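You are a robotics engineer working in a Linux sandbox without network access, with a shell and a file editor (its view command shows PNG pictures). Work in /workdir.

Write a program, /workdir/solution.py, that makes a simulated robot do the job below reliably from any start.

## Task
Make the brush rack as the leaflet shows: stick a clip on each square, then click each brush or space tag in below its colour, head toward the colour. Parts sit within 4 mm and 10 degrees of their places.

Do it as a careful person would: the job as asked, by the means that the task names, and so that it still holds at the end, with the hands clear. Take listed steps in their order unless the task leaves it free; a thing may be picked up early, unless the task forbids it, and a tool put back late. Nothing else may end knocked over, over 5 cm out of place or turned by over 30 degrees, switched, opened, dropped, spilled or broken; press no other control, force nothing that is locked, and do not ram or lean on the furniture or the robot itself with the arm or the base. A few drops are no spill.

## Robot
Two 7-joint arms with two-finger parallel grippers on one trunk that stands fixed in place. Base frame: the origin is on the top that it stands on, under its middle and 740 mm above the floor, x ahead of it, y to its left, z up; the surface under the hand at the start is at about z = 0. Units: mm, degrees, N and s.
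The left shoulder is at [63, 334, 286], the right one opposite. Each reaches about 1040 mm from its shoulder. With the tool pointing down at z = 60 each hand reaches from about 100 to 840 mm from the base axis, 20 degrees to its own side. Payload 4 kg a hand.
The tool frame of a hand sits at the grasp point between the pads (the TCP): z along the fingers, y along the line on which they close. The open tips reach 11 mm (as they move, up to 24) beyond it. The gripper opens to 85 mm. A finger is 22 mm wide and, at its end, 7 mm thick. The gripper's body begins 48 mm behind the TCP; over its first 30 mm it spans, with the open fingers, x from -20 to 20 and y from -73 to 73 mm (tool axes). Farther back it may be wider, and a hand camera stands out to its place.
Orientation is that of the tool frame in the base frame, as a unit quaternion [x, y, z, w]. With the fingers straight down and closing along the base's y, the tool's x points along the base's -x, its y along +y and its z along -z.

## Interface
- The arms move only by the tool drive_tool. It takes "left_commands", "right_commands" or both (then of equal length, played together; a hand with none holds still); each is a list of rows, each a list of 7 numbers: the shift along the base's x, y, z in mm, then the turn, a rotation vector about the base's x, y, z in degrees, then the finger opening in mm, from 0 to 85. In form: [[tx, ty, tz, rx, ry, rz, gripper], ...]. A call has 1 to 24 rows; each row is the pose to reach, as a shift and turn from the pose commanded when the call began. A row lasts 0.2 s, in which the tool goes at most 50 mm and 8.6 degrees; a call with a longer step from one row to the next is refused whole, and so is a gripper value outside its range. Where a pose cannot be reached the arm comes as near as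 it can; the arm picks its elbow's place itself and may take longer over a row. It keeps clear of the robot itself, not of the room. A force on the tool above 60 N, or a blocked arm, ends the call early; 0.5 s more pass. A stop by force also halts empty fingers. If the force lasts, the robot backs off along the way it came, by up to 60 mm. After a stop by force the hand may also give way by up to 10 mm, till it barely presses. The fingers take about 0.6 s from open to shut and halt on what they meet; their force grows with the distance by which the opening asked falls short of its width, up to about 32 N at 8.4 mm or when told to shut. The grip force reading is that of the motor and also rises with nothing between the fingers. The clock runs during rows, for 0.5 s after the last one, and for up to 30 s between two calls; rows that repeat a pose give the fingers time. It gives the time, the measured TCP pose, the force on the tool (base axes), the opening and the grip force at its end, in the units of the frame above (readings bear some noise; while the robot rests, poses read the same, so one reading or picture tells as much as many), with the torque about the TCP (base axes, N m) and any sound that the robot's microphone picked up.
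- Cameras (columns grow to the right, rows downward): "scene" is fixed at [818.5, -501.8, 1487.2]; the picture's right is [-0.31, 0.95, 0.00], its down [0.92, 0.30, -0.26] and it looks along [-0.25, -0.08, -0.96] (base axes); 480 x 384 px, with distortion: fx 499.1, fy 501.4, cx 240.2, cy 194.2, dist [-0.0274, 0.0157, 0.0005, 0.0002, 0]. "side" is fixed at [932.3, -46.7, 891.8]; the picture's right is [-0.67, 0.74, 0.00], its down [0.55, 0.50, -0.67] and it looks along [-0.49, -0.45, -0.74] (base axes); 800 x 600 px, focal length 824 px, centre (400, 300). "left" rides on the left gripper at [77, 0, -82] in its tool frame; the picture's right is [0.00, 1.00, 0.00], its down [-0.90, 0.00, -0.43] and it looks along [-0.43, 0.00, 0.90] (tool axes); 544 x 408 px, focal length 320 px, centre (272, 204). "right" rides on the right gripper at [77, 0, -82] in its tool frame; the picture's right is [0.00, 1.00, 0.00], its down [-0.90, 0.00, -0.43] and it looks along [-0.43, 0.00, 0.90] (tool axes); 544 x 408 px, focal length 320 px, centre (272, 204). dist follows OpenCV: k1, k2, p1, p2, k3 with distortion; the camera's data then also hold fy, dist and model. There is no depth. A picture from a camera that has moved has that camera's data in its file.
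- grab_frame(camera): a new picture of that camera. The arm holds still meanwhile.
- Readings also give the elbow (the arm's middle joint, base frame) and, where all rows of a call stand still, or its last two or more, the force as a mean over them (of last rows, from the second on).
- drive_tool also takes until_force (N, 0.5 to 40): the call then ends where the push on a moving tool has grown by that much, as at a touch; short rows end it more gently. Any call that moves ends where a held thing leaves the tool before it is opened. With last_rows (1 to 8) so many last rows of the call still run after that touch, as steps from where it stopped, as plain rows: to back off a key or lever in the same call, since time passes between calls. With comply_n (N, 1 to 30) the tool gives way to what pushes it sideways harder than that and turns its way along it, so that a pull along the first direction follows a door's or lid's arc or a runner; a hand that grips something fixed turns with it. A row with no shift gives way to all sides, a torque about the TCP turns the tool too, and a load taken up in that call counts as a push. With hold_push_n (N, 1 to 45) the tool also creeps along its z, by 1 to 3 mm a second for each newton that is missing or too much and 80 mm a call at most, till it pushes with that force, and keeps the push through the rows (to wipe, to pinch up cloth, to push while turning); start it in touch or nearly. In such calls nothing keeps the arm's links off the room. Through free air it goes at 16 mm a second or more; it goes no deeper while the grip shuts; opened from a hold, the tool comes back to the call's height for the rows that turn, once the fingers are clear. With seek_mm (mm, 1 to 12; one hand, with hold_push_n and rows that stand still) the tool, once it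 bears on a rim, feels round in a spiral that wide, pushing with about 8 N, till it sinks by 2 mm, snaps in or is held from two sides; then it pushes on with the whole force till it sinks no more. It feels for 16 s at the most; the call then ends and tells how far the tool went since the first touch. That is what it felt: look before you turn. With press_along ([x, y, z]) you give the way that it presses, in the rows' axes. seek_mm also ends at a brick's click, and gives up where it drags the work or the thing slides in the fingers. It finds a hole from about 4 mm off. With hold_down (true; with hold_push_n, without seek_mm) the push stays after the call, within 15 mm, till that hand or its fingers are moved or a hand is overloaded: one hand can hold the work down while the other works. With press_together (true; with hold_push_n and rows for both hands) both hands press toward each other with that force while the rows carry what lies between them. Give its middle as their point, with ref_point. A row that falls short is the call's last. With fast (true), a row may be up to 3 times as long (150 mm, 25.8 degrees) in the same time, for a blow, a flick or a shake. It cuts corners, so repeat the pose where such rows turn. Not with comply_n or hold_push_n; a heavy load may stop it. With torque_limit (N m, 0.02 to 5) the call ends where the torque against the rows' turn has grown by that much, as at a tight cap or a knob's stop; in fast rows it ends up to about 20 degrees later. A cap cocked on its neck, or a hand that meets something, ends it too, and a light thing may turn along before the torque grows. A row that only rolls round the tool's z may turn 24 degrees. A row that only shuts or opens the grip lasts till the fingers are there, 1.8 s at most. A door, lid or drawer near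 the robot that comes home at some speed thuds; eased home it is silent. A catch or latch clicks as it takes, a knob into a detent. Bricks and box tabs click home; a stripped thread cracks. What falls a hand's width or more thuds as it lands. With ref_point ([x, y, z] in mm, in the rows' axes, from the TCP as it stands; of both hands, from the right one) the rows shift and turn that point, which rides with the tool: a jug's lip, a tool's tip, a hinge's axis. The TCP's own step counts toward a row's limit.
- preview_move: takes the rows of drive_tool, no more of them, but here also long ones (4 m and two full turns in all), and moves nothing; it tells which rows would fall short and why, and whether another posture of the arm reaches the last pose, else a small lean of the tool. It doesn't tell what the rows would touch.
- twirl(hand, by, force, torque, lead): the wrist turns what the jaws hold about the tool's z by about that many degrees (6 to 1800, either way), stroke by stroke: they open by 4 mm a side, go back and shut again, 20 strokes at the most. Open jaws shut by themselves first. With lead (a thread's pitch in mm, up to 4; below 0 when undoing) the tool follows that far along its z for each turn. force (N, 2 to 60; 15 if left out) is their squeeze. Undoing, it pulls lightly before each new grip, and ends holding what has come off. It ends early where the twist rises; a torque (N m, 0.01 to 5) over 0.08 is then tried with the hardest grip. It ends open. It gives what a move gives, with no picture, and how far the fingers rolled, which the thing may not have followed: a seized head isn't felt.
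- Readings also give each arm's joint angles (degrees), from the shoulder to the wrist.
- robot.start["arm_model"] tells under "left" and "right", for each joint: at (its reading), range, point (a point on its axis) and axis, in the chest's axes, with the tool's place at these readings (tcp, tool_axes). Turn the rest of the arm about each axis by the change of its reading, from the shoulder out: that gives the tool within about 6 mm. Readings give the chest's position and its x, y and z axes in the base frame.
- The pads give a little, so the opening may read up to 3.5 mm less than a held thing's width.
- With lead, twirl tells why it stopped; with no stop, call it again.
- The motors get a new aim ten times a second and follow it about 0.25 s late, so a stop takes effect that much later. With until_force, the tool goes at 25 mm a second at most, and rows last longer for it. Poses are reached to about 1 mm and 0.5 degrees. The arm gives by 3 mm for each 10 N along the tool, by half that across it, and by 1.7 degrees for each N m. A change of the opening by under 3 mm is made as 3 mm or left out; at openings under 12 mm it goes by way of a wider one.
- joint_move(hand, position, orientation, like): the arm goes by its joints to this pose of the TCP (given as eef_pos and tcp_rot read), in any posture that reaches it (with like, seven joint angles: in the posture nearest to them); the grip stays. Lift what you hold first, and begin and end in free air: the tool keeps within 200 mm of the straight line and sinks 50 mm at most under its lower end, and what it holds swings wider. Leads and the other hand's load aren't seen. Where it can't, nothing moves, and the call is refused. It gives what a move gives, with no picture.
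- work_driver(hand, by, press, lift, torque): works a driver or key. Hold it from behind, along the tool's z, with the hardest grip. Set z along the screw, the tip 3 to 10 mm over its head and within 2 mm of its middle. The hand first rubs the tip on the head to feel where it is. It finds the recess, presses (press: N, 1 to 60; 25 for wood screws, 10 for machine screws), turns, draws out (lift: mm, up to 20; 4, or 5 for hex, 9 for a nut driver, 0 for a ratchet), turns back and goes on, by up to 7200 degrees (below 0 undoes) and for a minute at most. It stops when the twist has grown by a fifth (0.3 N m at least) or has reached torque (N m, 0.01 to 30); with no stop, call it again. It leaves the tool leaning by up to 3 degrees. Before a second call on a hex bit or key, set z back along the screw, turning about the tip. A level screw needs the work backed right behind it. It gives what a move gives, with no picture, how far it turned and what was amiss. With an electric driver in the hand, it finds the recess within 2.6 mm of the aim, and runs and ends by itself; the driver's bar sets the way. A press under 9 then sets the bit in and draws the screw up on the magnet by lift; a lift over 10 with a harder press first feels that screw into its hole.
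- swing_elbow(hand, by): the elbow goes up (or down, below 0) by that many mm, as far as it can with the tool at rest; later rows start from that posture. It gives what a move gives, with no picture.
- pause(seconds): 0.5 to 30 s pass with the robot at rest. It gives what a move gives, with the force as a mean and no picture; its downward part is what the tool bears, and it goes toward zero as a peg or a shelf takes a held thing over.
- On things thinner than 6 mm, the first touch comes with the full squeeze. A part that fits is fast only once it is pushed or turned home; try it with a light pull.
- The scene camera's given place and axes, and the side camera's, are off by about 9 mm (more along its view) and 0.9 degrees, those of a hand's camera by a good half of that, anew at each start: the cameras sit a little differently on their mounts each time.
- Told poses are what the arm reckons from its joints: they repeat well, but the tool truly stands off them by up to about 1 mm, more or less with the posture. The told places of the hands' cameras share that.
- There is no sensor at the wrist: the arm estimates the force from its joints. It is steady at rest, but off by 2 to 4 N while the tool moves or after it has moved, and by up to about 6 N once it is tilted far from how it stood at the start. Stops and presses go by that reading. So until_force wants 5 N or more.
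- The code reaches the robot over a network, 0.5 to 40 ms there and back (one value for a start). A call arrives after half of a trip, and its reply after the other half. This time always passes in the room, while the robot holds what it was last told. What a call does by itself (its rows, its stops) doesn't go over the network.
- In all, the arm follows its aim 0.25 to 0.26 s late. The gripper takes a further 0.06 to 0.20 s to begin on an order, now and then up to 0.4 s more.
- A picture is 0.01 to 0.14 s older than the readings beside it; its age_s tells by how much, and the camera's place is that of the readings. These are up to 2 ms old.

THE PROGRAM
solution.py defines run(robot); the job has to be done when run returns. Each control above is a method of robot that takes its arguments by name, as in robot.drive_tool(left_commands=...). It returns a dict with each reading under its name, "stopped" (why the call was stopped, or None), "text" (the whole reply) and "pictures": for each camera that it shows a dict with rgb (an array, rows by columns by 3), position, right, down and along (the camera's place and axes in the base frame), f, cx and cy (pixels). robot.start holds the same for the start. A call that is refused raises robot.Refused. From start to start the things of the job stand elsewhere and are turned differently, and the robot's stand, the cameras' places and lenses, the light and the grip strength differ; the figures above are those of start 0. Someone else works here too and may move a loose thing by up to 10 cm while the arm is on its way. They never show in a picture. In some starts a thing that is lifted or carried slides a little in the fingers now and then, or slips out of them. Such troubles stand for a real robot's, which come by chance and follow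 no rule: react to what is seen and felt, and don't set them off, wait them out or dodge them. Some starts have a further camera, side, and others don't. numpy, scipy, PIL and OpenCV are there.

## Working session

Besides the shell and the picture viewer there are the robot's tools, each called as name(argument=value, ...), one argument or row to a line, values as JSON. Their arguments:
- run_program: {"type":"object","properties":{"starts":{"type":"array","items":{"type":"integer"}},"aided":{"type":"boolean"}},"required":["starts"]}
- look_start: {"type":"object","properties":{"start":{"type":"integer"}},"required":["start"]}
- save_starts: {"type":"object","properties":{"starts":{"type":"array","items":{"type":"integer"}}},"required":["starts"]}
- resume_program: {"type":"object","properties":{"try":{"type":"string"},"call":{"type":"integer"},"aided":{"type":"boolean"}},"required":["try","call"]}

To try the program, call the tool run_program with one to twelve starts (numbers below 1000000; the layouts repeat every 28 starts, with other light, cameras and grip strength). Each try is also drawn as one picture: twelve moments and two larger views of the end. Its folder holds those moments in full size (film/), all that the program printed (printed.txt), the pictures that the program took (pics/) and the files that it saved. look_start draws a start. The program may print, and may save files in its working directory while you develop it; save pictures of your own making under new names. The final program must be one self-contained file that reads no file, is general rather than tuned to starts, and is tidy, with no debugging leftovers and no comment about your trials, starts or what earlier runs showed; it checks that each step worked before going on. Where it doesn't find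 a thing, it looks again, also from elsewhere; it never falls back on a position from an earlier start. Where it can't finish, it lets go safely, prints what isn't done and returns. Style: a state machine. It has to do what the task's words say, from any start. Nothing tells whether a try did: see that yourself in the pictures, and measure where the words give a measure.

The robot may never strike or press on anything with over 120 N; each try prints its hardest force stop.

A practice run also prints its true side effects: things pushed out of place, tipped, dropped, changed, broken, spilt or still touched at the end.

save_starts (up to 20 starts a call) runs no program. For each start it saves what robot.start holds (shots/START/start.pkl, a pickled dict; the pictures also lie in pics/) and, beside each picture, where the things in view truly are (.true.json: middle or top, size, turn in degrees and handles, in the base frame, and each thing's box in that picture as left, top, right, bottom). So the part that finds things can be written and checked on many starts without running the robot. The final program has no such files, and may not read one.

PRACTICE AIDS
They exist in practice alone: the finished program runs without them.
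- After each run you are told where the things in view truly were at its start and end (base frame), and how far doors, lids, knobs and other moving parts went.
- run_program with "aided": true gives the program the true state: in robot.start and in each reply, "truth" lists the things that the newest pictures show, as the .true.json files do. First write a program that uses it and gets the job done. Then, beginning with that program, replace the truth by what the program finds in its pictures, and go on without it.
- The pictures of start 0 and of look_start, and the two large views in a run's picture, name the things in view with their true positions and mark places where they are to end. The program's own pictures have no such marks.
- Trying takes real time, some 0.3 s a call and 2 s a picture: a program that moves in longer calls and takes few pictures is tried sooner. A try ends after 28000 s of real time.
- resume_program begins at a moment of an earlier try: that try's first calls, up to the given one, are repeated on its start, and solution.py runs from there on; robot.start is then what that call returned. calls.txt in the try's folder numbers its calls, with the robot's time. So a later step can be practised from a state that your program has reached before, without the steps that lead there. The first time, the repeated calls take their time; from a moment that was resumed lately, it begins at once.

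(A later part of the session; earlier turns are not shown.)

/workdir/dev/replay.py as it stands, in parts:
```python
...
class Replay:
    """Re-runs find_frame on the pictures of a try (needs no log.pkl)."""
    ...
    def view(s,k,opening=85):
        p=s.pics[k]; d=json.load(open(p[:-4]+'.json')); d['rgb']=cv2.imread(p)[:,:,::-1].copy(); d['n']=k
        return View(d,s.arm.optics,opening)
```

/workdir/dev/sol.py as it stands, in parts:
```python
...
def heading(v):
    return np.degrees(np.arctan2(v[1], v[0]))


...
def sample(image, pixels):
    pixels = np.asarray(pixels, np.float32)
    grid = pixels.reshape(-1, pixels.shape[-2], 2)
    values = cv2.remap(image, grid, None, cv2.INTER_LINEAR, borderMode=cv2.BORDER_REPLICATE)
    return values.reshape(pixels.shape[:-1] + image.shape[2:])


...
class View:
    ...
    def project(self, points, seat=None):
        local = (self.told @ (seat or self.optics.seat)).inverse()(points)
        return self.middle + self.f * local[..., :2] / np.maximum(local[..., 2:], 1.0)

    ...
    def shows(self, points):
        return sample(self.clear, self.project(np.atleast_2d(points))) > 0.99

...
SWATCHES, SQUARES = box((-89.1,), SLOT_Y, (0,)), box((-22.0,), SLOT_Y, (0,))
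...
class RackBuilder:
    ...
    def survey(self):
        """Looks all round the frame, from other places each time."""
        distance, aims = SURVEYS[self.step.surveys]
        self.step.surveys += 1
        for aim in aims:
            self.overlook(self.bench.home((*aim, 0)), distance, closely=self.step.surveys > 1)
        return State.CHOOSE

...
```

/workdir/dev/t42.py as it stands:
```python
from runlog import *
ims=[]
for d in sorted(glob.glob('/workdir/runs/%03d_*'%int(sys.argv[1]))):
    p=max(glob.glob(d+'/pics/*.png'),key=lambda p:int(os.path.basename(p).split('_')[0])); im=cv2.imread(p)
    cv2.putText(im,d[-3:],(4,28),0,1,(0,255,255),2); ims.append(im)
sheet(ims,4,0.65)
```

```bash
cd /workdir && wc -l src/* && cat src/b_vision.py
```

```text
   97 src/a_geometry.py
  352 src/b_vision.py
  343 src/c_parts.py
  211 src/d_arm.py
  151 src/e_bench.py
  169 src/f_plan.py
  395 src/g_job.py
 1718 total

# ---------------------------------------------------------------- pictures

# The hand camera in the tool frame as told; its axes are the picture's right, down and along.
CAMERA = Pose(np.array([Y, unit(np.array([-0.903, 0, -0.43])), unit(np.array([-0.43, 0, 0.903]))]).T,
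              np.array([77.0, 0.0, -81.6]))


def tip_depth(opening):
    """How far the fingertips reach beyond the TCP."""
    return np.interp(opening, [10, 22, 40, 60, 85], [24.4, 24.2, 22.6, 19.0, 11.0])


def finger_hulls(opening):
    """Convex pieces, in the tool frame, that cover the fingers and their links."""
    half, tip = opening / 2, tip_depth(opening)
    pad = np.vstack([box((-11, 11), (half, half + 7), (tip,)), box((-11, 11), (half, half + 13), (tip - 6, tip - 40))])
    link = np.vstack([box((-14, 14), (half, half + 24), (tip - 38, tip - 50)), box((-20, 20), (4, 62), (-75,))])
    return [hull * [1, side, 1] for hull in (pad, link) for side in (-1, 1)]


def fill(mask, pixels, value=1):
    hull = cv2.convexHull(np.round(np.clip(pixels, -4000, 4000) * 8).astype(np.int32))
    cv2.fillConvexPoly(mask, hull, value, shift=3)


def sample(image, pixels):
    pixels = np.asarray(pixels, np.float32)
    grid = pixels.reshape(-1, pixels.shape[-2], 2)
    values = cv2.remap(image, grid, None, cv2.INTER_LINEAR, borderMode=cv2.BORDER_REPLICATE)
    return values.reshape(pixels.shape[:-1] + image.shape[2:])


class Optics:
    """What is learnt about the hand camera in this run: its true seat and its colour cast."""

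    def __init__(self):
        self.seat = level_pose([0, 0, 0])
        self.white = np.ones(3, np.float32)


class View:
    """One picture of the hand camera."""

    def __init__(self, picture, optics, opening):
        self.picture, self.optics, self.opening = picture, optics, opening
        axes = np.array([picture["right"], picture["down"], picture["along"]], float).T
        self.told = Pose(Rotation.from_matrix(axes).as_matrix(), np.array(picture["position"], float))
        self.tool = self.told @ CAMERA.inverse()
        self.f = picture["f"]
        self.middle = np.array([picture["cx"], picture["cy"]]) - 0.5
        self.shape = picture["rgb"].shape[:2]
        self.tints = {}

    @property
    def camera(self):
        return self.told @ self.optics.seat

    def project(self, points, seat=None):
        local = (self.told @ (seat or self.optics.seat)).inverse()(points)
        return self.middle + self.f * local[..., :2] / np.maximum(local[..., 2:], 1.0)

    def ground(self, pixels, z):
        """Where the rays through these pixels meet the level z."""
        camera, slope = self.camera, (np.asarray(pixels, float) - self.middle) / self.f
        rays = np.concatenate([slope, np.ones_like(slope[..., :1])], -1) @ camera.R.T
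        return camera.p + rays * (z - camera.p[2]) / np.minimum(rays[..., 2:], -1e-3)

    def scale(self, point):
        """Pixels for each mm at this point."""
        return self.f / max(self.camera.inverse()(point)[2], 20.0)

    def shows(self, points):
        return sample(self.clear, self.project(np.atleast_2d(points))) > 0.99

    @cached_property
    def clear(self):
        """1 where the fingers hide nothing."""
        hidden = np.zeros(self.shape, np.uint8)
        for hull in finger_hulls(self.opening):
            fill(hidden, self.project(self.tool(hull)))
        hidden[[0, -1]] = hidden[:, [0, -1]] = 1
        return 1 - cv2.dilate(hidden, np.ones((5, 5), np.uint8)).astype(np.float32)

    @cached_property
    def rgb(self):
        return cv2.GaussianBlur(self.picture["rgb"].astype(np.float32), (0, 0), 0.7) / self.optics.white

    @cached_property
    def light(self):
        return np.log(self.rgb.mean(-1) + 12)

    @cached_property
    def chroma(self):
        """Colour without brightness: its direction is the hue, its length the saturation."""
        opponents = np.array([[1, 0], [-0.5, 0.866], [-0.5, -0.866]], np.float32)
        return self.rgb @ opponents / (self.rgb.max(-1, keepdims=True) + 12)

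    @cached_property
    def saturation(self):
        return np.linalg.norm(self.chroma, axis=-1)

    @cached_property
    def structure(self):
        """Products (xx, xy, yy) of the gradients of brightness and colour."""
        channels = np.dstack([self.light, 2.5 * cv2.GaussianBlur(self.chroma, (0, 0), 0.6)])
        dy, dx = np.gradient(channels, axis=(0, 1))
        return np.dstack([(dx * dx).sum(-1), (dx * dy).sum(-1), (dy * dy).sum(-1)])

    def balanced(self, greys):
        """Learns the camera's colour cast from these values of grey things; gives the picture without it."""
        self.optics.white = self.optics.white * np.median((greys + 1) / (greys + 1).mean(1, keepdims=True), 0)
        return View(self.picture, self.optics, self.opening)

    def tint(self, colour):
        """About 1 where the picture has this colour, 0 where it is grey or of another hue."""
        key = tuple(colour)
        if key not in self.tints:
            u, v = colour / (colour @ colour)
            across = np.maximum(abs(self.chroma @ np.float32([-v, u])) - 0.1, 0)
            self.tints[key] = np.clip(self.chroma @ np.float32([u, v]) - 2 * across, 0, 1.1)
        return self.tints[key]


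# ---------------------------------------------------------------- fitting models to edges

BLOOM = 0.3  # by about so many pixels blur lets a bright thing seem larger all round


@dataclass
class Matches:
    """Model points, each with the line in the picture on which it was seen."""
    view: View
    points: np.ndarray
    pixels: np.ndarray
    normals: np.ndarray
    weights: np.ndarray

    def misses(self, pose, seat=None):
        return np.sum((self.view.project(pose(self.points), seat) - self.pixels) * self.normals, -1)


def seek(view, pose, points, normals, response, reach):
    """Looks along each normal for the peak of response(pixels, normals), which runs from 0 to 1."""
    steps = np.arange(-np.ceil(reach) - 0.5, np.ceil(reach) + 1, 0.5)
    pixels = view.project(pose(points))
    strength = response(pixels[:, None] + normals[:, None] * steps[:, None], normals)
    rows = np.arange(len(points))
    best = 1 + np.argmax((strength * np.exp(-0.3 * (steps / reach) ** 2))[:, 1:-1], 1)
    before, peak, after = (strength[rows, best + i] for i in (-1, 0, 1))
    finer = np.clip(0.5 * (after - before) / np.maximum(2 * peak - before - after, 1e-6), -1, 1)
    return Matches(view, points, pixels + normals * (steps[best] + finer / 2)[:, None], normals, np.maximum(peak, 0))


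def soften(strength, half):
    strength = np.maximum(strength, 0)
    return strength / (strength + half)


def falling(image, half):
    """Response to a drop of this image along the normal."""
    def response(pixels, normals):
        return soften(sample(image, pixels - normals[:, None]) - sample(image, pixels + normals[:, None]), half)
    return response


def dark_line(image):
    def response(pixels, normals):
        sides = np.minimum(*(sample(image, pixels + side * normals[:, None]) for side in (-2.5, 2.5)))
        return soften(sides - sample(image, pixels), 0.08)
    return response


def least_change(misses, weights, spread, slack):
    """The change, about as large as spread, that best cancels misses(change); misses over slack count less."""
    spread = np.asarray(spread, float)
    start = misses(np.zeros(len(spread)))
    slopes = np.array([(misses(step * 0.02) - start) / 0.02 for step in np.eye(len(spread))]).T * spread
    change = np.zeros(len(spread))
    for widen in (8, 4, 2, 1, 1):
        trust = weights / (1 + ((start + slopes @ change) / (slack * widen)) ** 2)
        change = -np.linalg.solve((slopes.T * trust) @ slopes + np.eye(len(spread)), (slopes.T * trust) @ start)
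    return change * spread


def adjust(pose, matches, spread, slack=0.7):
    """The pose moved onto its matches; spread limits its shifts and turns along the base's axes."""
    if not matches:
        return pose
    change = least_change(lambda d: np.concatenate([m.misses(pose.moved(d[:3], d[3:6])) for m in matches]) + d[6],
                          np.concatenate([m.weights for m in matches]), (*spread, BLOOM), slack)
    return pose.moved(change[:3], change[3:6])


# ---------------------------------------------------------------- the frame

# The frame's origin is the middle of its board; x runs from the colours to the squares, y along their rows.
TABLE_Z, MAT_Z, BOARD_Z, RIM_Z = 0.0, 8.0, 17.0, 22.0
FRAME_HALF, BOARD_HALF = np.array([119.0, 203.0, 0]), np.array([102.1, 186.1, 0])
SLOTS, PITCH = 8, 45.0
SLOT_Y = PITCH * (np.arange(SLOTS) - (SLOTS - 1) / 2)
SWATCHES, SQUARES = box((-89.1,), SLOT_Y, (0,)), box((-22.0,), SLOT_Y, (0,))
SWATCH_HALF, SQUARE_HALF = np.array([7.0, 17.0, 0]), np.array([12.2, 12.2, 0])
BLANK_BOARD = box((-60, 10, 30, 50), SLOT_Y, (0,))
RIM = np.vstack([box(*sides, (RIM_Z - BOARD_Z,)) for x, y, _ in (FRAME_HALF - 1, BOARD_HALF + 1)
                 for sides in (((-x, x), np.arange(-y, y, 3)), (np.arange(-x, x, 3), (-y, y)))])
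ON_THE_LEVEL = (20, 20, 0, 0, 0, 10)


def within(frame, points, half):
    """Which of these points lie over the rectangle of this half size round the frame's middle."""
    return np.all(abs(frame.inverse()(points))[..., :2] < half[:2], -1)


def colour_spots(view):
    """Middles and colours of the coloured patches that have the shape of a swatch."""
    count, labels, stats, _ = cv2.connectedComponentsWithStats(
        ((view.saturation > 0.16) & (view.rgb.max(-1) > 50)).astype(np.uint8), connectivity=4)
    spots = []
    for label in range(1, count):
        if not 80 < stats[label, cv2.CC_STAT_AREA] < 8000:
            continue
        patch = labels == label
        core = patch & (view.saturation > np.percentile(view.saturation[patch], 80) / 2)
        outline = view.ground(np.argwhere(core)[:, ::-1], BOARD_Z)
        (x, y), sides, _ = cv2.minAreaRect(outline[:, :2].astype(np.float32))
        if np.allclose(sorted(sides), 2 * SWATCH_HALF[:2], atol=4.5):
            spots.append((np.array([x, y, BOARD_Z]), np.median(view.chroma[patch], 0)))
    return spots


def discover_frame(view):
    """The frame's pose and its colours in their order, if the picture shows the whole row of them."""
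    spots = colour_spots(view)
    for (first, _), (last, _) in product(spots, repeat=2):
        if abs(apart(first, last) / (PITCH * (SLOTS - 1)) - 1) > 0.07:
            continue
        row = [min(spots, key=lambda s: apart(s[0], at)) for at in np.linspace(first, last, SLOTS)]
        if apart(np.array([s[0] for s in row]), np.linspace(first, last, SLOTS)).max() > 4:
            continue
        yaw = heading(last - first) - 90
        pose = level_pose((first + last) / 2 - turn(Z * yaw) @ SWATCHES.mean(0), yaw)
        board, rim = (np.median(sample(view.light, view.project(pose(SWATCHES + X * d)))) for d in (21, -21))
        if board > rim + 0.3:
            return pose, np.array([s[1] for s in row])
    return None


def spot_matches(view, colours):
    """The swatches in a picture, told apart by their colours."""
    found = [(np.argmin(np.linalg.norm(colours - colour, axis=1)), at) for at, colour in colour_spots(view)]
    if len(found) < 3:
        return []
    points, pixels = SWATCHES[[i for i, _ in found]], view.project([at for _, at in found])
    return [Matches(view, points, pixels, np.tile(n, (len(found), 1)), np.ones(len(found))) for n in np.eye(2)]


def frame_matches(view, pose, reach, bare=False):
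    """The outlines of the swatches and the board, and of the squares too while they are bare."""
    outlines = [(SWATCHES, SWATCH_HALF, np.linspace(-0.6, 0.6, 5), falling(view.saturation, 0.15)),
                (np.zeros((1, 3)), BOARD_HALF, np.linspace(-0.9, 0.9, 30), falling(view.rgb.mean(-1), 25))]
    if bare:
        outlines.append((SQUARES, SQUARE_HALF, np.linspace(-0.6, 0.6, 5), dark_line(view.light)))
    matches = []
    for middles, half, stations, response in outlines:
        sides = [(n, n + np.cross(Z, n) * t) for n in (X, Y, -X, -Y) for t in stations]
        outward, border = np.array(sides).transpose(1, 0, 2)
        points, normals = (middles[:, None] + border * half).reshape(-1, 3), np.tile(outward, (len(middles), 1))
        seen = view.shows(pose(points - 2 * normals)) & view.shows(pose(points + 2 * normals))
        if seen.any():
            normals = unit(view.project(pose(points + normals)) - view.project(pose(points)))
            matches.append(seek(view, pose, points[seen], normals[seen], response, reach))
    return matches


def track_frame(view, pose):
    """The frame's pose as this picture shows it, or None if that is far from the given one."""
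    for reach in (7, 4, 2):
        pose = adjust(pose, frame_matches(view, pose, reach), (1, 1, 0, 0, 0, 0.5))
    agreed = [np.mean((abs(m.misses(pose)) < 1.5) & (m.weights > 0.35))
              for m in frame_matches(view, pose, 3) if len(m.points) > 10]
    return pose if min(agreed, default=0) > 0.4 else None


def refind_frame(view, pose, colours):
    """The frame's pose after it was pushed away from the given one, or None."""
    steps = np.arange(-150, 151, 3.0)
    shifts, inside = box(steps, steps, (0,)), box((-4,), (-13, 0, 13), (0,))
    outside = np.array([(-4, -21, 0), (-11, 0, 0), (-4, 21, 0)])
    tries = []
    for yaw in range(-45, 46):
        turned = pose.moved(0, Z * yaw)
        scores = sum(sign * sample(view.tint(colour), view.project(turned(swatch + points)[:, None] + shifts)).sum(0)
                     for swatch, colour in zip(SWATCHES, colours) for sign, points in ((1, inside), (-1, outside)))
        tries.append((scores.max(), turned.moved(shifts[scores.argmax()])))
    return track_frame(view, max(tries, key=lambda t: t[0])[1])


def deepened(colours, views):
    """The colours, each deep enough that the table's wood doesn't pass for it; overexposure pales the swatches."""
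    wood = [np.median(np.concatenate([v.tint(colour)[v.saturation > 0.2] for v in views])) for colour in colours]
    return colours * np.maximum(np.array(wood) / 0.53, 1)[:, None]


def calibrate(optics, views, pose, colours):
    """Finds the camera's seat and the bare frame's pose together; gives the pose, or None if the views disagree."""
    def improve(pose, matches, slack):
        def misses(d):
            return np.concatenate([m.misses(pose.moved(d[:3], d[3:6]), optics.seat.moved(d[6:9], d[9:]))
                                   for m in matches])
        change = least_change(misses, np.concatenate([m.weights for m in matches]),
                              ON_THE_LEVEL + (4, 4, 8, 0.6, 0.6, 0.6), slack)
        optics.seat = optics.seat.moved(change[6:9], change[9:])
        return pose.moved(change[:3], change[3:6])

    spots = [m for view in views for m in spot_matches(view, colours)]
    if len(spots) < 6:
        return None
    for slack in (5, 1.5, 1.5):
        pose = improve(pose, spots, slack)
    for reach in (5, 3, 2):
        pose = improve(pose, [m for view in views for m in frame_matches(view, pose, reach, bare=True)], 0.7)
    tracked = [track_frame(view, pose) for view in views]
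    return pose if all(other and other.near(pose, 1.5, 0.7) for other in tracked) else None


# ---------------------------------------------------------------- the leaflet

# It stands behind the frame and leans back. Its origin is the middle of its foot, y runs along that and z up its face.
LEAFLET_HALF_WIDTH, LEAFLET_HEIGHT, LEAFLET_DEPTH, LEAFLET_LEAN = 210.0, 297.0, 100.0, 25.0


def find_leaflet(views, frame):
    """The pose at which the leaflet's white stands out best against the table."""
    foot = box((0,), np.linspace(-0.95, 0.95, 15) * LEAFLET_HALF_WIDTH, (0,))
    sides = box((0,), (-LEAFLET_HALF_WIDTH, LEAFLET_HALF_WIDTH), np.linspace(10, 130, 6))
    edge, inward = np.vstack([foot, sides]), np.vstack([np.tile(Z, (len(foot), 1)), -unit(sides * Y)])
    places, tries = flat(frame(box(np.arange(-290, -125, 4), np.arange(-200, 201, 5), (0,)))), []
    for yaw in range(-25, 26):
        rotation, scores = frame.R @ turn(Z * yaw) @ turn(-Y * LEAFLET_LEAN), 0
        for view in views:
            inner, outer = (view.project(((edge + step * inward) @ rotation.T)[:, None] + places) for step in (6, -6))
            contrast = np.clip(sample(view.saturation, outer) - 2 * sample(view.saturation, inner), 0, 0.15)
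            scores = scores + (contrast * sample(view.clear, inner) * sample(view.clear, outer)).sum(0)
        tries.append((scores.max(), Pose(rotation, places[scores.argmax()])))
    return max(tries, key=lambda t: t[0])[1]


def leaflet_distance(leaflet, points):
    local = leaflet.inverse()(points)
    inside = np.clip(local, (-LEAFLET_DEPTH, -LEAFLET_HALF_WIDTH, 0), (0, LEAFLET_HALF_WIDTH, LEAFLET_HEIGHT))
    return np.linalg.norm(local - inside, axis=-1)
```

```bash
cd /workdir && cat src/g_job.py; cat dev/replay.py; cat dev/t43.py; cat dev/ed.py
```

```text
# ---------------------------------------------------------------- the state machine

class State(Enum):
    MAKE_ROOM = auto()
    FIND_FRAME = auto()
    CHOOSE = auto()
    SURVEY = auto()
    INSPECT = auto()
    GRASP = auto()
    SET_ASIDE = auto()
    PLACE = auto()
    FASTEN = auto()
    RECOVER = auto()
    SEARCH = auto()
    REVIEW = auto()
    FINISH = auto()
    DONE = auto()


@dataclass(eq=False)
class Step:
    """One part to make fast: the clip of a slot (colour None), or the brush or tag of its colour."""
    slot: int
    colour: int
    looks: int = 0
    surveys: int = 0
    grasps: int = 0
    fruitless: list = field(default_factory=list)  # the grasps that didn't bring the part to the rack
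    clicked: bool = False

    @property
    def key(self):
        return self.slot, self.colour

    def __str__(self):
        return f"the {'clip' if self.colour is None else 'brush or tag'} of square {self.slot + 1}"


FRAME_SEARCH = [(260, -305), (370, -215), (260, -450), (430, -360), (395, -70)]  # from the shoulder
REST = (370, -260, -35)  # from the shoulder
CALIBRATION_VIEWS = [(0, 260, -25, 0), (-40, 230, -10, -45), (0, 250, 0, -120), (60, 200, 0, 135), (-60, 170, 10, 50)]
# Each survey has its distance and its aims in the frame's axes: a quick one, a close one and a wide one.
SURVEYS = [(335, [(-60, -380), (130, -370), (130, -120), (140, 130), (140, 390), (-80, 340)]),
           (230, [(x, y * np.sign(x)) for x in (-60, 140) for y in range(-400, 401, 200)]),
           (335, [(-120, -470), (180, -460), (200, -150), (200, 160), (180, 470), (-110, 430)])]
MAX_LOOKS, MAX_GRASPS, MAX_REVIEWS, MAX_MISHAPS = 45, 16, 3, 120
PLACE_TOLERANCE, TURN_TOLERANCE = {CLIP: 2.6, BRUSH: 3.3, TAG: 3.3}, 7.0
TACK_FORCE, STICK_FORCE, CLICK_FORCE = 5.0, 26.0, 46.0
CLICK_X = 15.0  # where the fingertips push a part home, just clear of the prongs
MOUTH_Z = 7.0  # a part let go at this height finds its own way between the prongs, without levering the clip


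class RackBuilder:
    """Each state has a method of its name, which does that state's work and gives the next state."""

    def __init__(self, robot):
        self.robot, self.arm, self.bench = robot, Arm(robot), None
        self.steps = [Step(slot, None) for slot in range(SLOTS)] + [Step(slot, slot) for slot in range(SLOTS)]
        self.step = self.part = self.views = self.plan = None
        self.mishaps = self.reviews = 0
        self.troubles = []  # the places of mishaps that are still to be searched

    def run(self):
        state = State.MAKE_ROOM
        while state is not State.DONE:
            try:
                state = getattr(self, state.name.lower())()
            except (Mishap, self.robot.Refused, ValueError, cv2.error) as mishap:
                print(f"{state.name.lower()}, {self.step or 'setting up'}: {mishap}")
                self.mishaps += 1
                state = State.RECOVER if self.mishaps < MAX_MISHAPS else State.FINISH

    # ---- looking

    def look(self, point, distance, lean=0.0, spin=0.0, side=0.0):
        """A picture of this point, with the tool as nearly in the given attitude as reach and room allow."""
        arm = self.arm
        opening = 0 if arm.holding else WIDE_OPEN
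        changes = product((0, -10, 10, -20, 20), np.arange(-60, 61, 2.5), (0, 30, 60, -40))
        for aside, inward, farther in sorted(changes, key=lambda c: 3 * abs(c[0]) + abs(c[1]) + abs(c[2]) / 2):
            rotation = arm.attitude(point, side + aside, lean + inward, spin)
            tool = Pose(rotation, point - rotation @ CAMERA(Z * (distance + farther)))
            if arm.lift(tool, opening) < 1 and arm.reaches(tool):
                arm.travel(tool, opening)
                return arm.view()
        raise Mishap("the place can't be looked at")

    def look_from_both_sides(self, point, distance, lean, side=20):
        return [self.look(point, distance, lean, side=sign * side) for sign in (-1, 1)]

    def overlook(self, point, distance=335, closely=False):
        """Notes the parts round this point."""
        point = flat(point) + Z * MAT_Z
        self.bench.note(self.look(point, distance, CAMERA_DOWN + 5))
        if closely and self.step.colour is None:
            self.bench.comb(self.look_from_both_sides(point, 250, -10), point)

    def view_rack(self, pose_of_tool, refound=False):
        """A picture from pose_of_tool() with the fingers shut; follows the frame if it has been moved."""
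        bench = self.bench
        self.arm.travel(pose_of_tool(), 0)
        view = self.arm.view()
        frame = track_frame(view, bench.frame)
        if not frame and not refound:
            self.refind_frame()
            return self.view_rack(pose_of_tool, refound=True)
        bench.frame = frame or bench.frame
        return view

    def refind_frame(self):
        bench = self.bench
        for aside in (0, -130, 130):
            view = self.look(bench.frame((-50, aside, 0)), 370, CAMERA_DOWN, 30)
            frame = track_frame(view, bench.frame) or refind_frame(view, bench.frame, bench.colours)
            if frame:
                bench.frame = frame
                return
        raise Mishap("the frame can't be found")

    # ---- the places on the rack

    def target(self, step):
        """Where the step's part is let go: on its square, or in the mouth of the clip that sticks there."""
        place = SQUARES[step.slot]
        if step.colour is not None and not step.clicked:
            place = place * X + self.bench.fitted[step.slot, None].pose.p * Y + MOUTH_Z * Z
        return self.bench.frame @ level_pose(place)

    def finger_over(self, place):
        """The pose of shut fingers, broadside to the row, with their tips at this place in the frame's axes."""
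        return self.bench.frame @ Pose(turn(Z * -90) @ DOWN, place + Z * tip_depth(0))

    def verify(self, step, shape):
        """The step's part in the frame's axes if it lies as it should; else None, with a lead to it."""
        bench, square = self.bench, SQUARES[step.slot]
        view = self.view_rack(lambda: self.finger_over(square + (CLICK_X / 2, 5, 55)))
        due = Sighting(shape, bench.frame @ level_pose(square), 1, step.colour)
        if shape is CLIP:
            part = fit_clip([view], due.pose.p, 6, (BOARD_Z,), UPRIGHT)
            part = part if part.score > STILL_THERE[CLIP] else None
        else:
            part = bench.follow([view], due, (5, 5, 0, 0, 0, 5))
        gauge = box((0, BRUSH.middle[0]), (0,), (0,))
        for yaw in SYMMETRIES[shape] if part else ():
            pose = part.pose @ level_pose((0, 0, 0), yaw)
            if (apart(pose(gauge), due.pose(gauge)).max() < PLACE_TOLERANCE[shape]
                    and pose.near(due.pose, np.inf, TURN_TOLERANCE)):
                return replace(part, pose=bench.frame.inverse() @ pose)
        bench.add(replace(part or due, score=1))
        return None

    def press_on(self, part, place, force, enough=lambda: False):
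        """Presses with shut fingers on a part at this place, both in the frame's axes."""
        under = part.cloud[abs(part.cloud[:, 0] - place[0]) < 8]
        tool = self.finger_over(flat(place) + Z * (under[:, 2].max() + 2.5))
        self.arm.travel(tool, 0)
        pressed = self.arm.lower(tool) < 2 and self.arm.press(force, enough)
        self.arm.rise()
        if not pressed:
            raise Mishap("the fingers didn't meet the part where it was seen")

    def click_in(self, part, clip):
        """Pushes a part down beside the prongs till the clip is heard to snap."""
        arm = self.arm
        if arm.heard != "snap":
            self.press_on(part, clip.pose.p + X * CLICK_X, CLICK_FORCE, lambda: arm.heard == "snap")
        if arm.heard:
            self.step.clicked = arm.heard == "snap"

    # ---- states

    def make_room(self):
        """The left hand isn't needed and moves off; the right one draws away from the leaflet."""
        way = max(230 - self.robot.start["left_eef_pos"][1], 0)
        rows = [[0, y, 0, 0, 0, 0, WIDE_OPEN] for y in np.linspace(0, way, 2 + int(way / ROW_SHIFT))[1:].tolist()]
        self.robot.drive_tool(left_commands=rows)
        self.arm.drive(line(self.arm.pose, self.arm.pose.moved((60, 0, 40)), ROW_SHIFT))
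        return State.FIND_FRAME

    def find_frame(self):
        """Finds the frame by its row of colours, and calibrates the hand camera on it."""
        arm = self.arm
        for aim in FRAME_SEARCH * 2:
            arm.optics = Optics()
            wide = self.look(flat(arm.shoulder) + (*aim, MAT_Z), 380, CAMERA_DOWN)
            wide = wide.balanced(wide.rgb[wide.saturation <= np.percentile(wide.saturation, 75)])
            spots = [place for place, _ in colour_spots(wide)]
            if len(spots) < 3:
                continue
            middle = np.median(spots, 0)
            first, second = sorted(spots, key=lambda spot: apart(spot, middle))[:2]
            across = (heading(second - first) - heading(middle - arm.shoulder)) % 180 - 90
            view = self.look(middle, 350, CAMERA_DOWN, across)
            found = discover_frame(view)
            if found:
                view = view.balanced(sample(view.rgb, view.project(found[0](BLANK_BOARD))))
                found = discover_frame(view)
            if not found:
                continue
            frame, colours = found
            views = [self.look(frame((-50, aside, 0)), *attitude) for aside, *attitude in CALIBRATION_VIEWS]
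            frame = calibrate(arm.optics, views, frame, colours)
            if frame:
                arm.leaflet = find_leaflet([wide, view, *views], frame)
                self.bench = Bench(frame, deepened(colours, views), arm.leaflet)
                return State.CHOOSE
        return State.FINISH

    def choose(self):
        """The next step in the leaflet's order: clips, then brushes, then tags."""
        def turn_in_leaflet(step):
            lead = bench.best_lead(step.colour)
            return step.colour is not None, lead is not None and lead.shape is TAG

        bench = self.bench
        due = [step for step in self.steps if step.key not in bench.fitted
               and step.looks < MAX_LOOKS and step.grasps < MAX_GRASPS
               and (step.surveys < len(SURVEYS) or bench.best_lead(step.colour))
               and (step.colour is None or (step.slot, None) in bench.fitted)]
        self.part = self.plan = None
        if self.troubles:
            return State.SEARCH
        if not due:
            return State.REVIEW if self.reviews < MAX_REVIEWS else State.FINISH
        step = self.step = min(due, key=turn_in_leaflet)
        lead = bench.best_lead(step.colour)
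        return State.INSPECT if lead and (step.surveys or lead.score > LIKELY[lead.shape]) else State.SURVEY

    def survey(self):
        """Looks all round the frame, from other places each time."""
        distance, aims = SURVEYS[self.step.surveys]
        self.step.surveys += 1
        for aim in aims:
            self.overlook(self.bench.home((*aim, 0)), distance, closely=self.step.surveys > 1)
        return State.CHOOSE

    def inspect(self):
        """Looks closely at the best lead from two sides, and again from lower down if it shows only faintly."""
        bench, lead = self.bench, self.bench.best_lead(self.step.colour)
        distance, lean = 180 if lead.shape is CLIP else 205, (0, -10, 10)[self.step.looks % 3]
        self.step.looks += 1
        bench.leads = [other for other in bench.leads if other is not lead]
        views = self.look_from_both_sides(lead.middle, distance, lean)
        part = bench.examine(views, lead)
        if part and part.score < CONFIRMED[part.shape]:
            views = self.look_from_both_sides(part.middle, distance, 15, 32)
            part = bench.examine(views, part)
        if not part or part.score < CONFIRMED[part.shape]:
            bench.doubts.append(lead)
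            if lead.score > CLEAR[lead.shape]:
                self.overlook(lead.middle)
            return State.CHOOSE
        bench.forget(part)
        if apart(part.middle, lead.middle) > 30:
            bench.add(part)
            return State.CHOOSE
        self.part, self.views = part, views
        return State.GRASP

    def grasp(self):
        """Takes the part, after a last look from just above it."""
        arm, bench, step, part = self.arm, self.bench, self.step, self.part
        step.grasps += 1
        plan = self.plan = plan_grasp(arm, bench, part, self.views, self.target(step), step.fruitless)
        if not plan:
            bench.doubts.append(part)
            raise Mishap("the fingers can't get at the part")
        step.fruitless.append(plan)
        arm.travel(plan.hover, plan.opening)
        latest = bench.follow([arm.view()], part, (3, 3, 0, 0, 0, 3))
        if not latest or not latest.pose.near(part.pose, 3, 5):
            raise Mishap("the part isn't where it was")
        short = arm.lower(plan.tool)
        if short > 3:
            raise Mishap("the fingers met something on their way down")
        if arm.reply["stopped"]:
            arm.drive([arm.pose.moved(Z * 2)])
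        arm.grip(0)
        if abs(arm.width - plan.hold.width) > (2.5 if plan.direct else 5):
            bench.doubts.append(part)
            raise Mishap("the fingers didn't close on the part as they should")
        if plan.direct:
            step.fruitless.pop()
        plan.held = squared_up(arm.measured.inverse() @ part.pose, plan.hold)
        arm.load = plan.held(part.shape.points)
        arm.rise()
        return State.PLACE if plan.direct else State.SET_ASIDE

    def set_aside(self):
        """Lays a part that isn't held well enough on a free spot, to be taken afresh."""
        arm, plan = self.arm, self.plan
        tool = plan_berth(arm, self.bench, plan) or plan.tool
        arm.travel(tool, 0)
        if arm.lower(tool) > 2:
            self.troubles.append(arm.pose(Z * tip_depth(arm.width)))
        self.bench.add(replace(self.part, pose=arm.pose @ plan.held, score=1))
        arm.let_go()
        return State.CHOOSE

    def place(self):
        """Sets a clip on its square, or lays a brush or tag into its clip."""
        def tool():
            pose = placing(arm, plan, self.target(self.step))
            if not pose:
                raise Mishap("the square is out of reach")
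            return pose

        arm, plan = self.arm, self.plan
        toward_colours = self.bench.frame.R @ ((0, 0, 0) if plan.shape is CLIP else (-25, 0, 65))
        view = self.view_rack(lambda: tool().moved(toward_colours))
        if plan.shape is not CLIP:
            seen = refine(plan.shape, view.tool @ plan.held, [view], colour_edge(self.bench.colours[self.step.colour]),
                          (14, 8, 4, 3, 2), (3, 3, 1, 3, 3, 3))
            if not seen.near(view.tool @ plan.held, 12, 14):
                raise Mishap("the part has turned in the fingers")
            arm.travel(tool(), 0)
        arm.heard = None
        if arm.lower(tool().moved(Z * (1.5 if plan.shape is CLIP else 0))) > 5:
            raise Mishap("the part met something over its place")
        if plan.shape is CLIP:
            arm.press(TACK_FORCE)
        elif not self.step.clicked:
            arm.ease_in(tool().moved(-Z * MOUTH_Z), plan.hold.width)
        arm.let_go()
        return State.FASTEN

    def fasten(self):
        """Clicks a brush or tag home, presses the clip's pad on, and checks the result."""
        arm, bench, step, shape = self.arm, self.bench, self.step, self.part.shape
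        part = self.verify(step, shape)
        if not part:
            raise Mishap("the part doesn't lie in its place")
        clip = part if shape is CLIP else bench.fitted[step.slot, None]
        if shape is not CLIP:
            self.click_in(part, clip)
        self.press_on(clip, clip.pose.p, STICK_FORCE)
        if shape is not CLIP and arm.heard == "pop":
            self.click_in(part, clip)
        if shape is not CLIP and not step.clicked:
            raise Mishap("the part didn't click in")
        part = self.verify(step, shape)
        if not part:
            raise Mishap("the part moved under the press")
        bench.fitted[step.key] = part
        return State.CHOOSE

    def recover(self):
        """Frees the hand after a mishap."""
        arm = self.arm
        if not self.bench:
            return State.FIND_FRAME
        if self.part:
            self.troubles.append(arm.pose(Z * tip_depth(arm.width)) if self.plan else self.part.middle)
        if arm.holding:
            return State.SET_ASIDE
        arm.load = None
        if arm.opening == 0 and arm.width > 3:
            arm.let_go()
        return State.CHOOSE

    def search(self):
        """Looks at what lies round the place of a mishap."""
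        self.overlook(self.troubles.pop(), closely=True)
        return State.CHOOSE

    def review(self):
        """Looks over the finished slots once more."""
        self.reviews += 1
        fitted = self.bench.fitted
        faulty = [step for step in self.steps if step.colour is not None and step.key in fitted
                  and not self.verify(step, fitted[step.key].shape)]
        for step in faulty:
            del fitted[step.key]
        return State.CHOOSE if faulty else State.FINISH

    def finish(self):
        """Puts down whatever is held, lifts the hand clear and tells what isn't done."""
        arm = self.arm
        try:
            if arm.holding:
                arm.lower(arm.pose.moved(-Z * arm.pose(arm.load)[:, 2].min()))
                arm.let_go()
            arm.load = None
            arm.travel(Pose(DOWN, arm.shoulder + REST), WIDE_OPEN)
        except (Mishap, self.robot.Refused) as mishap:
            print(f"finish: {mishap}")
        missing = [str(step) for step in self.steps if not self.bench or step.key not in self.bench.fitted]
        print("Not done: " + ", ".join(missing) if missing else "The rack is complete.")
        return State.DONE


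def run(robot):
    RackBuilder(robot).run()
from runlog import *
import types
class Replay:
    """Re-runs find_frame on the pictures of a try (needs no log.pkl)."""
    def __init__(s,n,st):
        s.dir=glob.glob('/workdir/runs/%03d_start%s'%(n,st))[0]
        s.pics={int(os.path.basename(p).split('_')[0]):p for p in glob.glob(s.dir+'/pics/*_right.png')}; s.pics.pop(0,None); s.pics=dict(sorted(s.pics.items()))
        job=RackBuilder.__new__(RackBuilder); job.bench=None; s.arm=job.arm=types.SimpleNamespace(shoulder=np.array([63,-334,286.]),optics=None,leaflet=None)
        it=iter(s.pics); s.used=[]
        def look(*a,**k):
            s.used.append(next(it)); return s.view(s.used[-1])
        job.look=look; job.find_frame(); s.bench=job.bench; s.colours=s.bench.colours; s.frame=s.bench.frame
        s.survey=[next(it) for _ in range(6)]
    def view(s,k,opening=85):
        p=s.pics[k]; d=json.load(open(p[:-4]+'.json')); d['rgb']=cv2.imread(p)[:,:,::-1].copy(); d['n']=k
        return View(d,s.arm.optics,opening)
from replay import *
from multiprocessing import Pool
def job(d):
    n,st=d.split('/')[-1].split('_start')
    try: R=Replay(int(n),st)
    except Exception as e: print('FAIL',d,repr(e)); return None
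    P=R.frame(SWATCHES[7]+box((-3,0,3),(-10,0,10),(0,))); cs=np.array([np.median(sample(R.view(k).chroma,R.view(k).project(P)),0) for k in R.used if R.view(k).shows(P).all()])
    s=np.linalg.norm(cs,axis=1); px=[]
    for k in R.survey:
        v=R.view(k); h=heading(np.moveaxis(v.chroma,-1,0)); m=cv2.erode(((abs(h+32)<20)&(v.saturation>0.18)&(v.clear>0)).astype(np.uint8),np.ones((3,3),np.uint8))>0
        g=v.ground(np.argwhere(m)[:,::-1],12); px.append(v.chroma[m][~within(R.frame,g,FRAME_HALF)&within(R.frame,g,np.array([240,480]))])
    b=np.median(np.vstack(px),0); c=R.colours[7]
    return int(n),int(st),np.linalg.norm(c),heading(c),s.min(),heading(cs[s.argmin()]),s.max(),heading(cs[s.argmax()]),np.linalg.norm(b),heading(b),*np.linalg.norm(R.colours,axis=1)[:7],*heading(R.colours.T)[:7]
if __name__=='__main__':
    cv2.setNumThreads(1); seen={}
    for n in (36,37,40,41,49,50,51,52,53):
        for d in glob.glob('/workdir/runs/%03d_*'%n): seen[d.split('start')[1]]=d
    A=np.array([a for a in Pool(2).map(job,list(seen.values()),1) if a]); A=A[np.argsort(A[:,4])]; print(len(A)); print(A[:9,:10]); print(A[-3:,:10])
    print('min',A.min(0)[2:]); print('med',np.median(A,0)[2:]); print('max',A.max(0)[2:]); print('hue err',np.sort(A[:,3]-A[:,9]).round())
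def sub(f,a,b):
    import glob
    f=glob.glob('/workdir/src/%s_*.py'%f)[0] if len(f)==1 else f
    s=open(f).read(); assert s.count(a)==1,(f,a,s.count(a)); open(f,'w').write(s.replace(a,b))
```

```bash
cd /workdir/dev && cat > t44.py <<'E'
from replay import *
R=Replay(53,319)
ims=[cv2.imread(R.pics[k]) for k in R.used[:7]+R.survey[:2]]
cv2.imwrite('m.png',np.vstack([np.hstack(ims[i:i+3]) for i in (0,3,6)]))
np.set_printoptions(precision=2,suppress=True,linewidth=200)
for k in R.used:
    v=R.view(k); P=R.frame(SWATCHES)
    c=sample(v.chroma,v.project(P)); print(k,v.shows(P).astype(int),np.linalg.norm(c,axis=1),heading(c.T).round(), sample(v.picture['rgb'].astype(np.float32),v.project(P))[7])
print(R.arm.optics.white)
E
python t44.py; python t42.py 53; cp m.png m53.png; python t44.py >/dev/null; grep -n "colours" ../src/[c-f]*.py
```

```text
6 [1 1 1 1 1 1 1 1] [0.69 0.66 0.66 0.49 0.63 0.57 0.47 0.25] [  -1.   25.   52.  121.  178. -137.  -87.  -34.] [236.12 156.25 192.12]
9 [1 1 1 1 1 1 1 1] [0.72 0.68 0.67 0.51 0.65 0.57 0.45 0.18] [  -1.   26.   53.  121.  178. -137.  -88.  -48.] [255.   192.67 228.67]
11 [1 1 1 1 1 1 1 1] [0.7  0.65 0.65 0.49 0.64 0.59 0.48 0.2 ] [  -1.   25.   53.  121.  178. -138.  -87.  -46.] [254.01 187.56 225.54]
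13 [0 1 1 1 1 1 1 1] [0.68 0.64 0.66 0.51 0.7  0.62 0.49 0.21] [  -1.   25.   53.  122.  178. -138.  -87.  -44.] [238.   172.24 208.19]
16 [1 1 1 1 1 1 1 1] [0.7  0.66 0.67 0.51 0.69 0.61 0.48 0.2 ] [  -1.   25.   53.  121.  178. -138.  -88.  -48.] [255.   188.06 227.97]
19 [0 1 1 1 1 1 1 1] [0.72 0.68 0.7  0.52 0.68 0.59 0.45 0.18] [  -1.   26.   53.  121.  178. -138.  -88.  -53.] [254.39 195.39 232.81]
21 [1 1 1 1 1 0 1 0] [0.68 0.62 0.58 0.44 0.61 0.58 0.48 0.22] [  -1.   24.   52.  120.  178. -137.  -88.  -39.] [240.   170.59 204.59]
[1.04 0.99 0.97]
../src/e_bench.py:20:    def __init__(self, frame, colours, leaflet):
../src/e_bench.py:21:        self.frame, self.colours, self.leaflet = frame, colours, leaflet
../src/e_bench.py:36:        found = colour_streaks(view, self.colours[colour], self.colours, swatch, level)
../src/e_bench.py:53:                self.add(replace(fit_coloured([view], self.colours[colour], streak, (0, 90, -90, 180)), colour=colour))
../src/e_bench.py:102:            found = [fit_coloured(views, self.colours[lead.colour], streak, ALL_ROLLS) for view in views
../src/e_bench.py:115:            colour = self.colours[part.colour]
```

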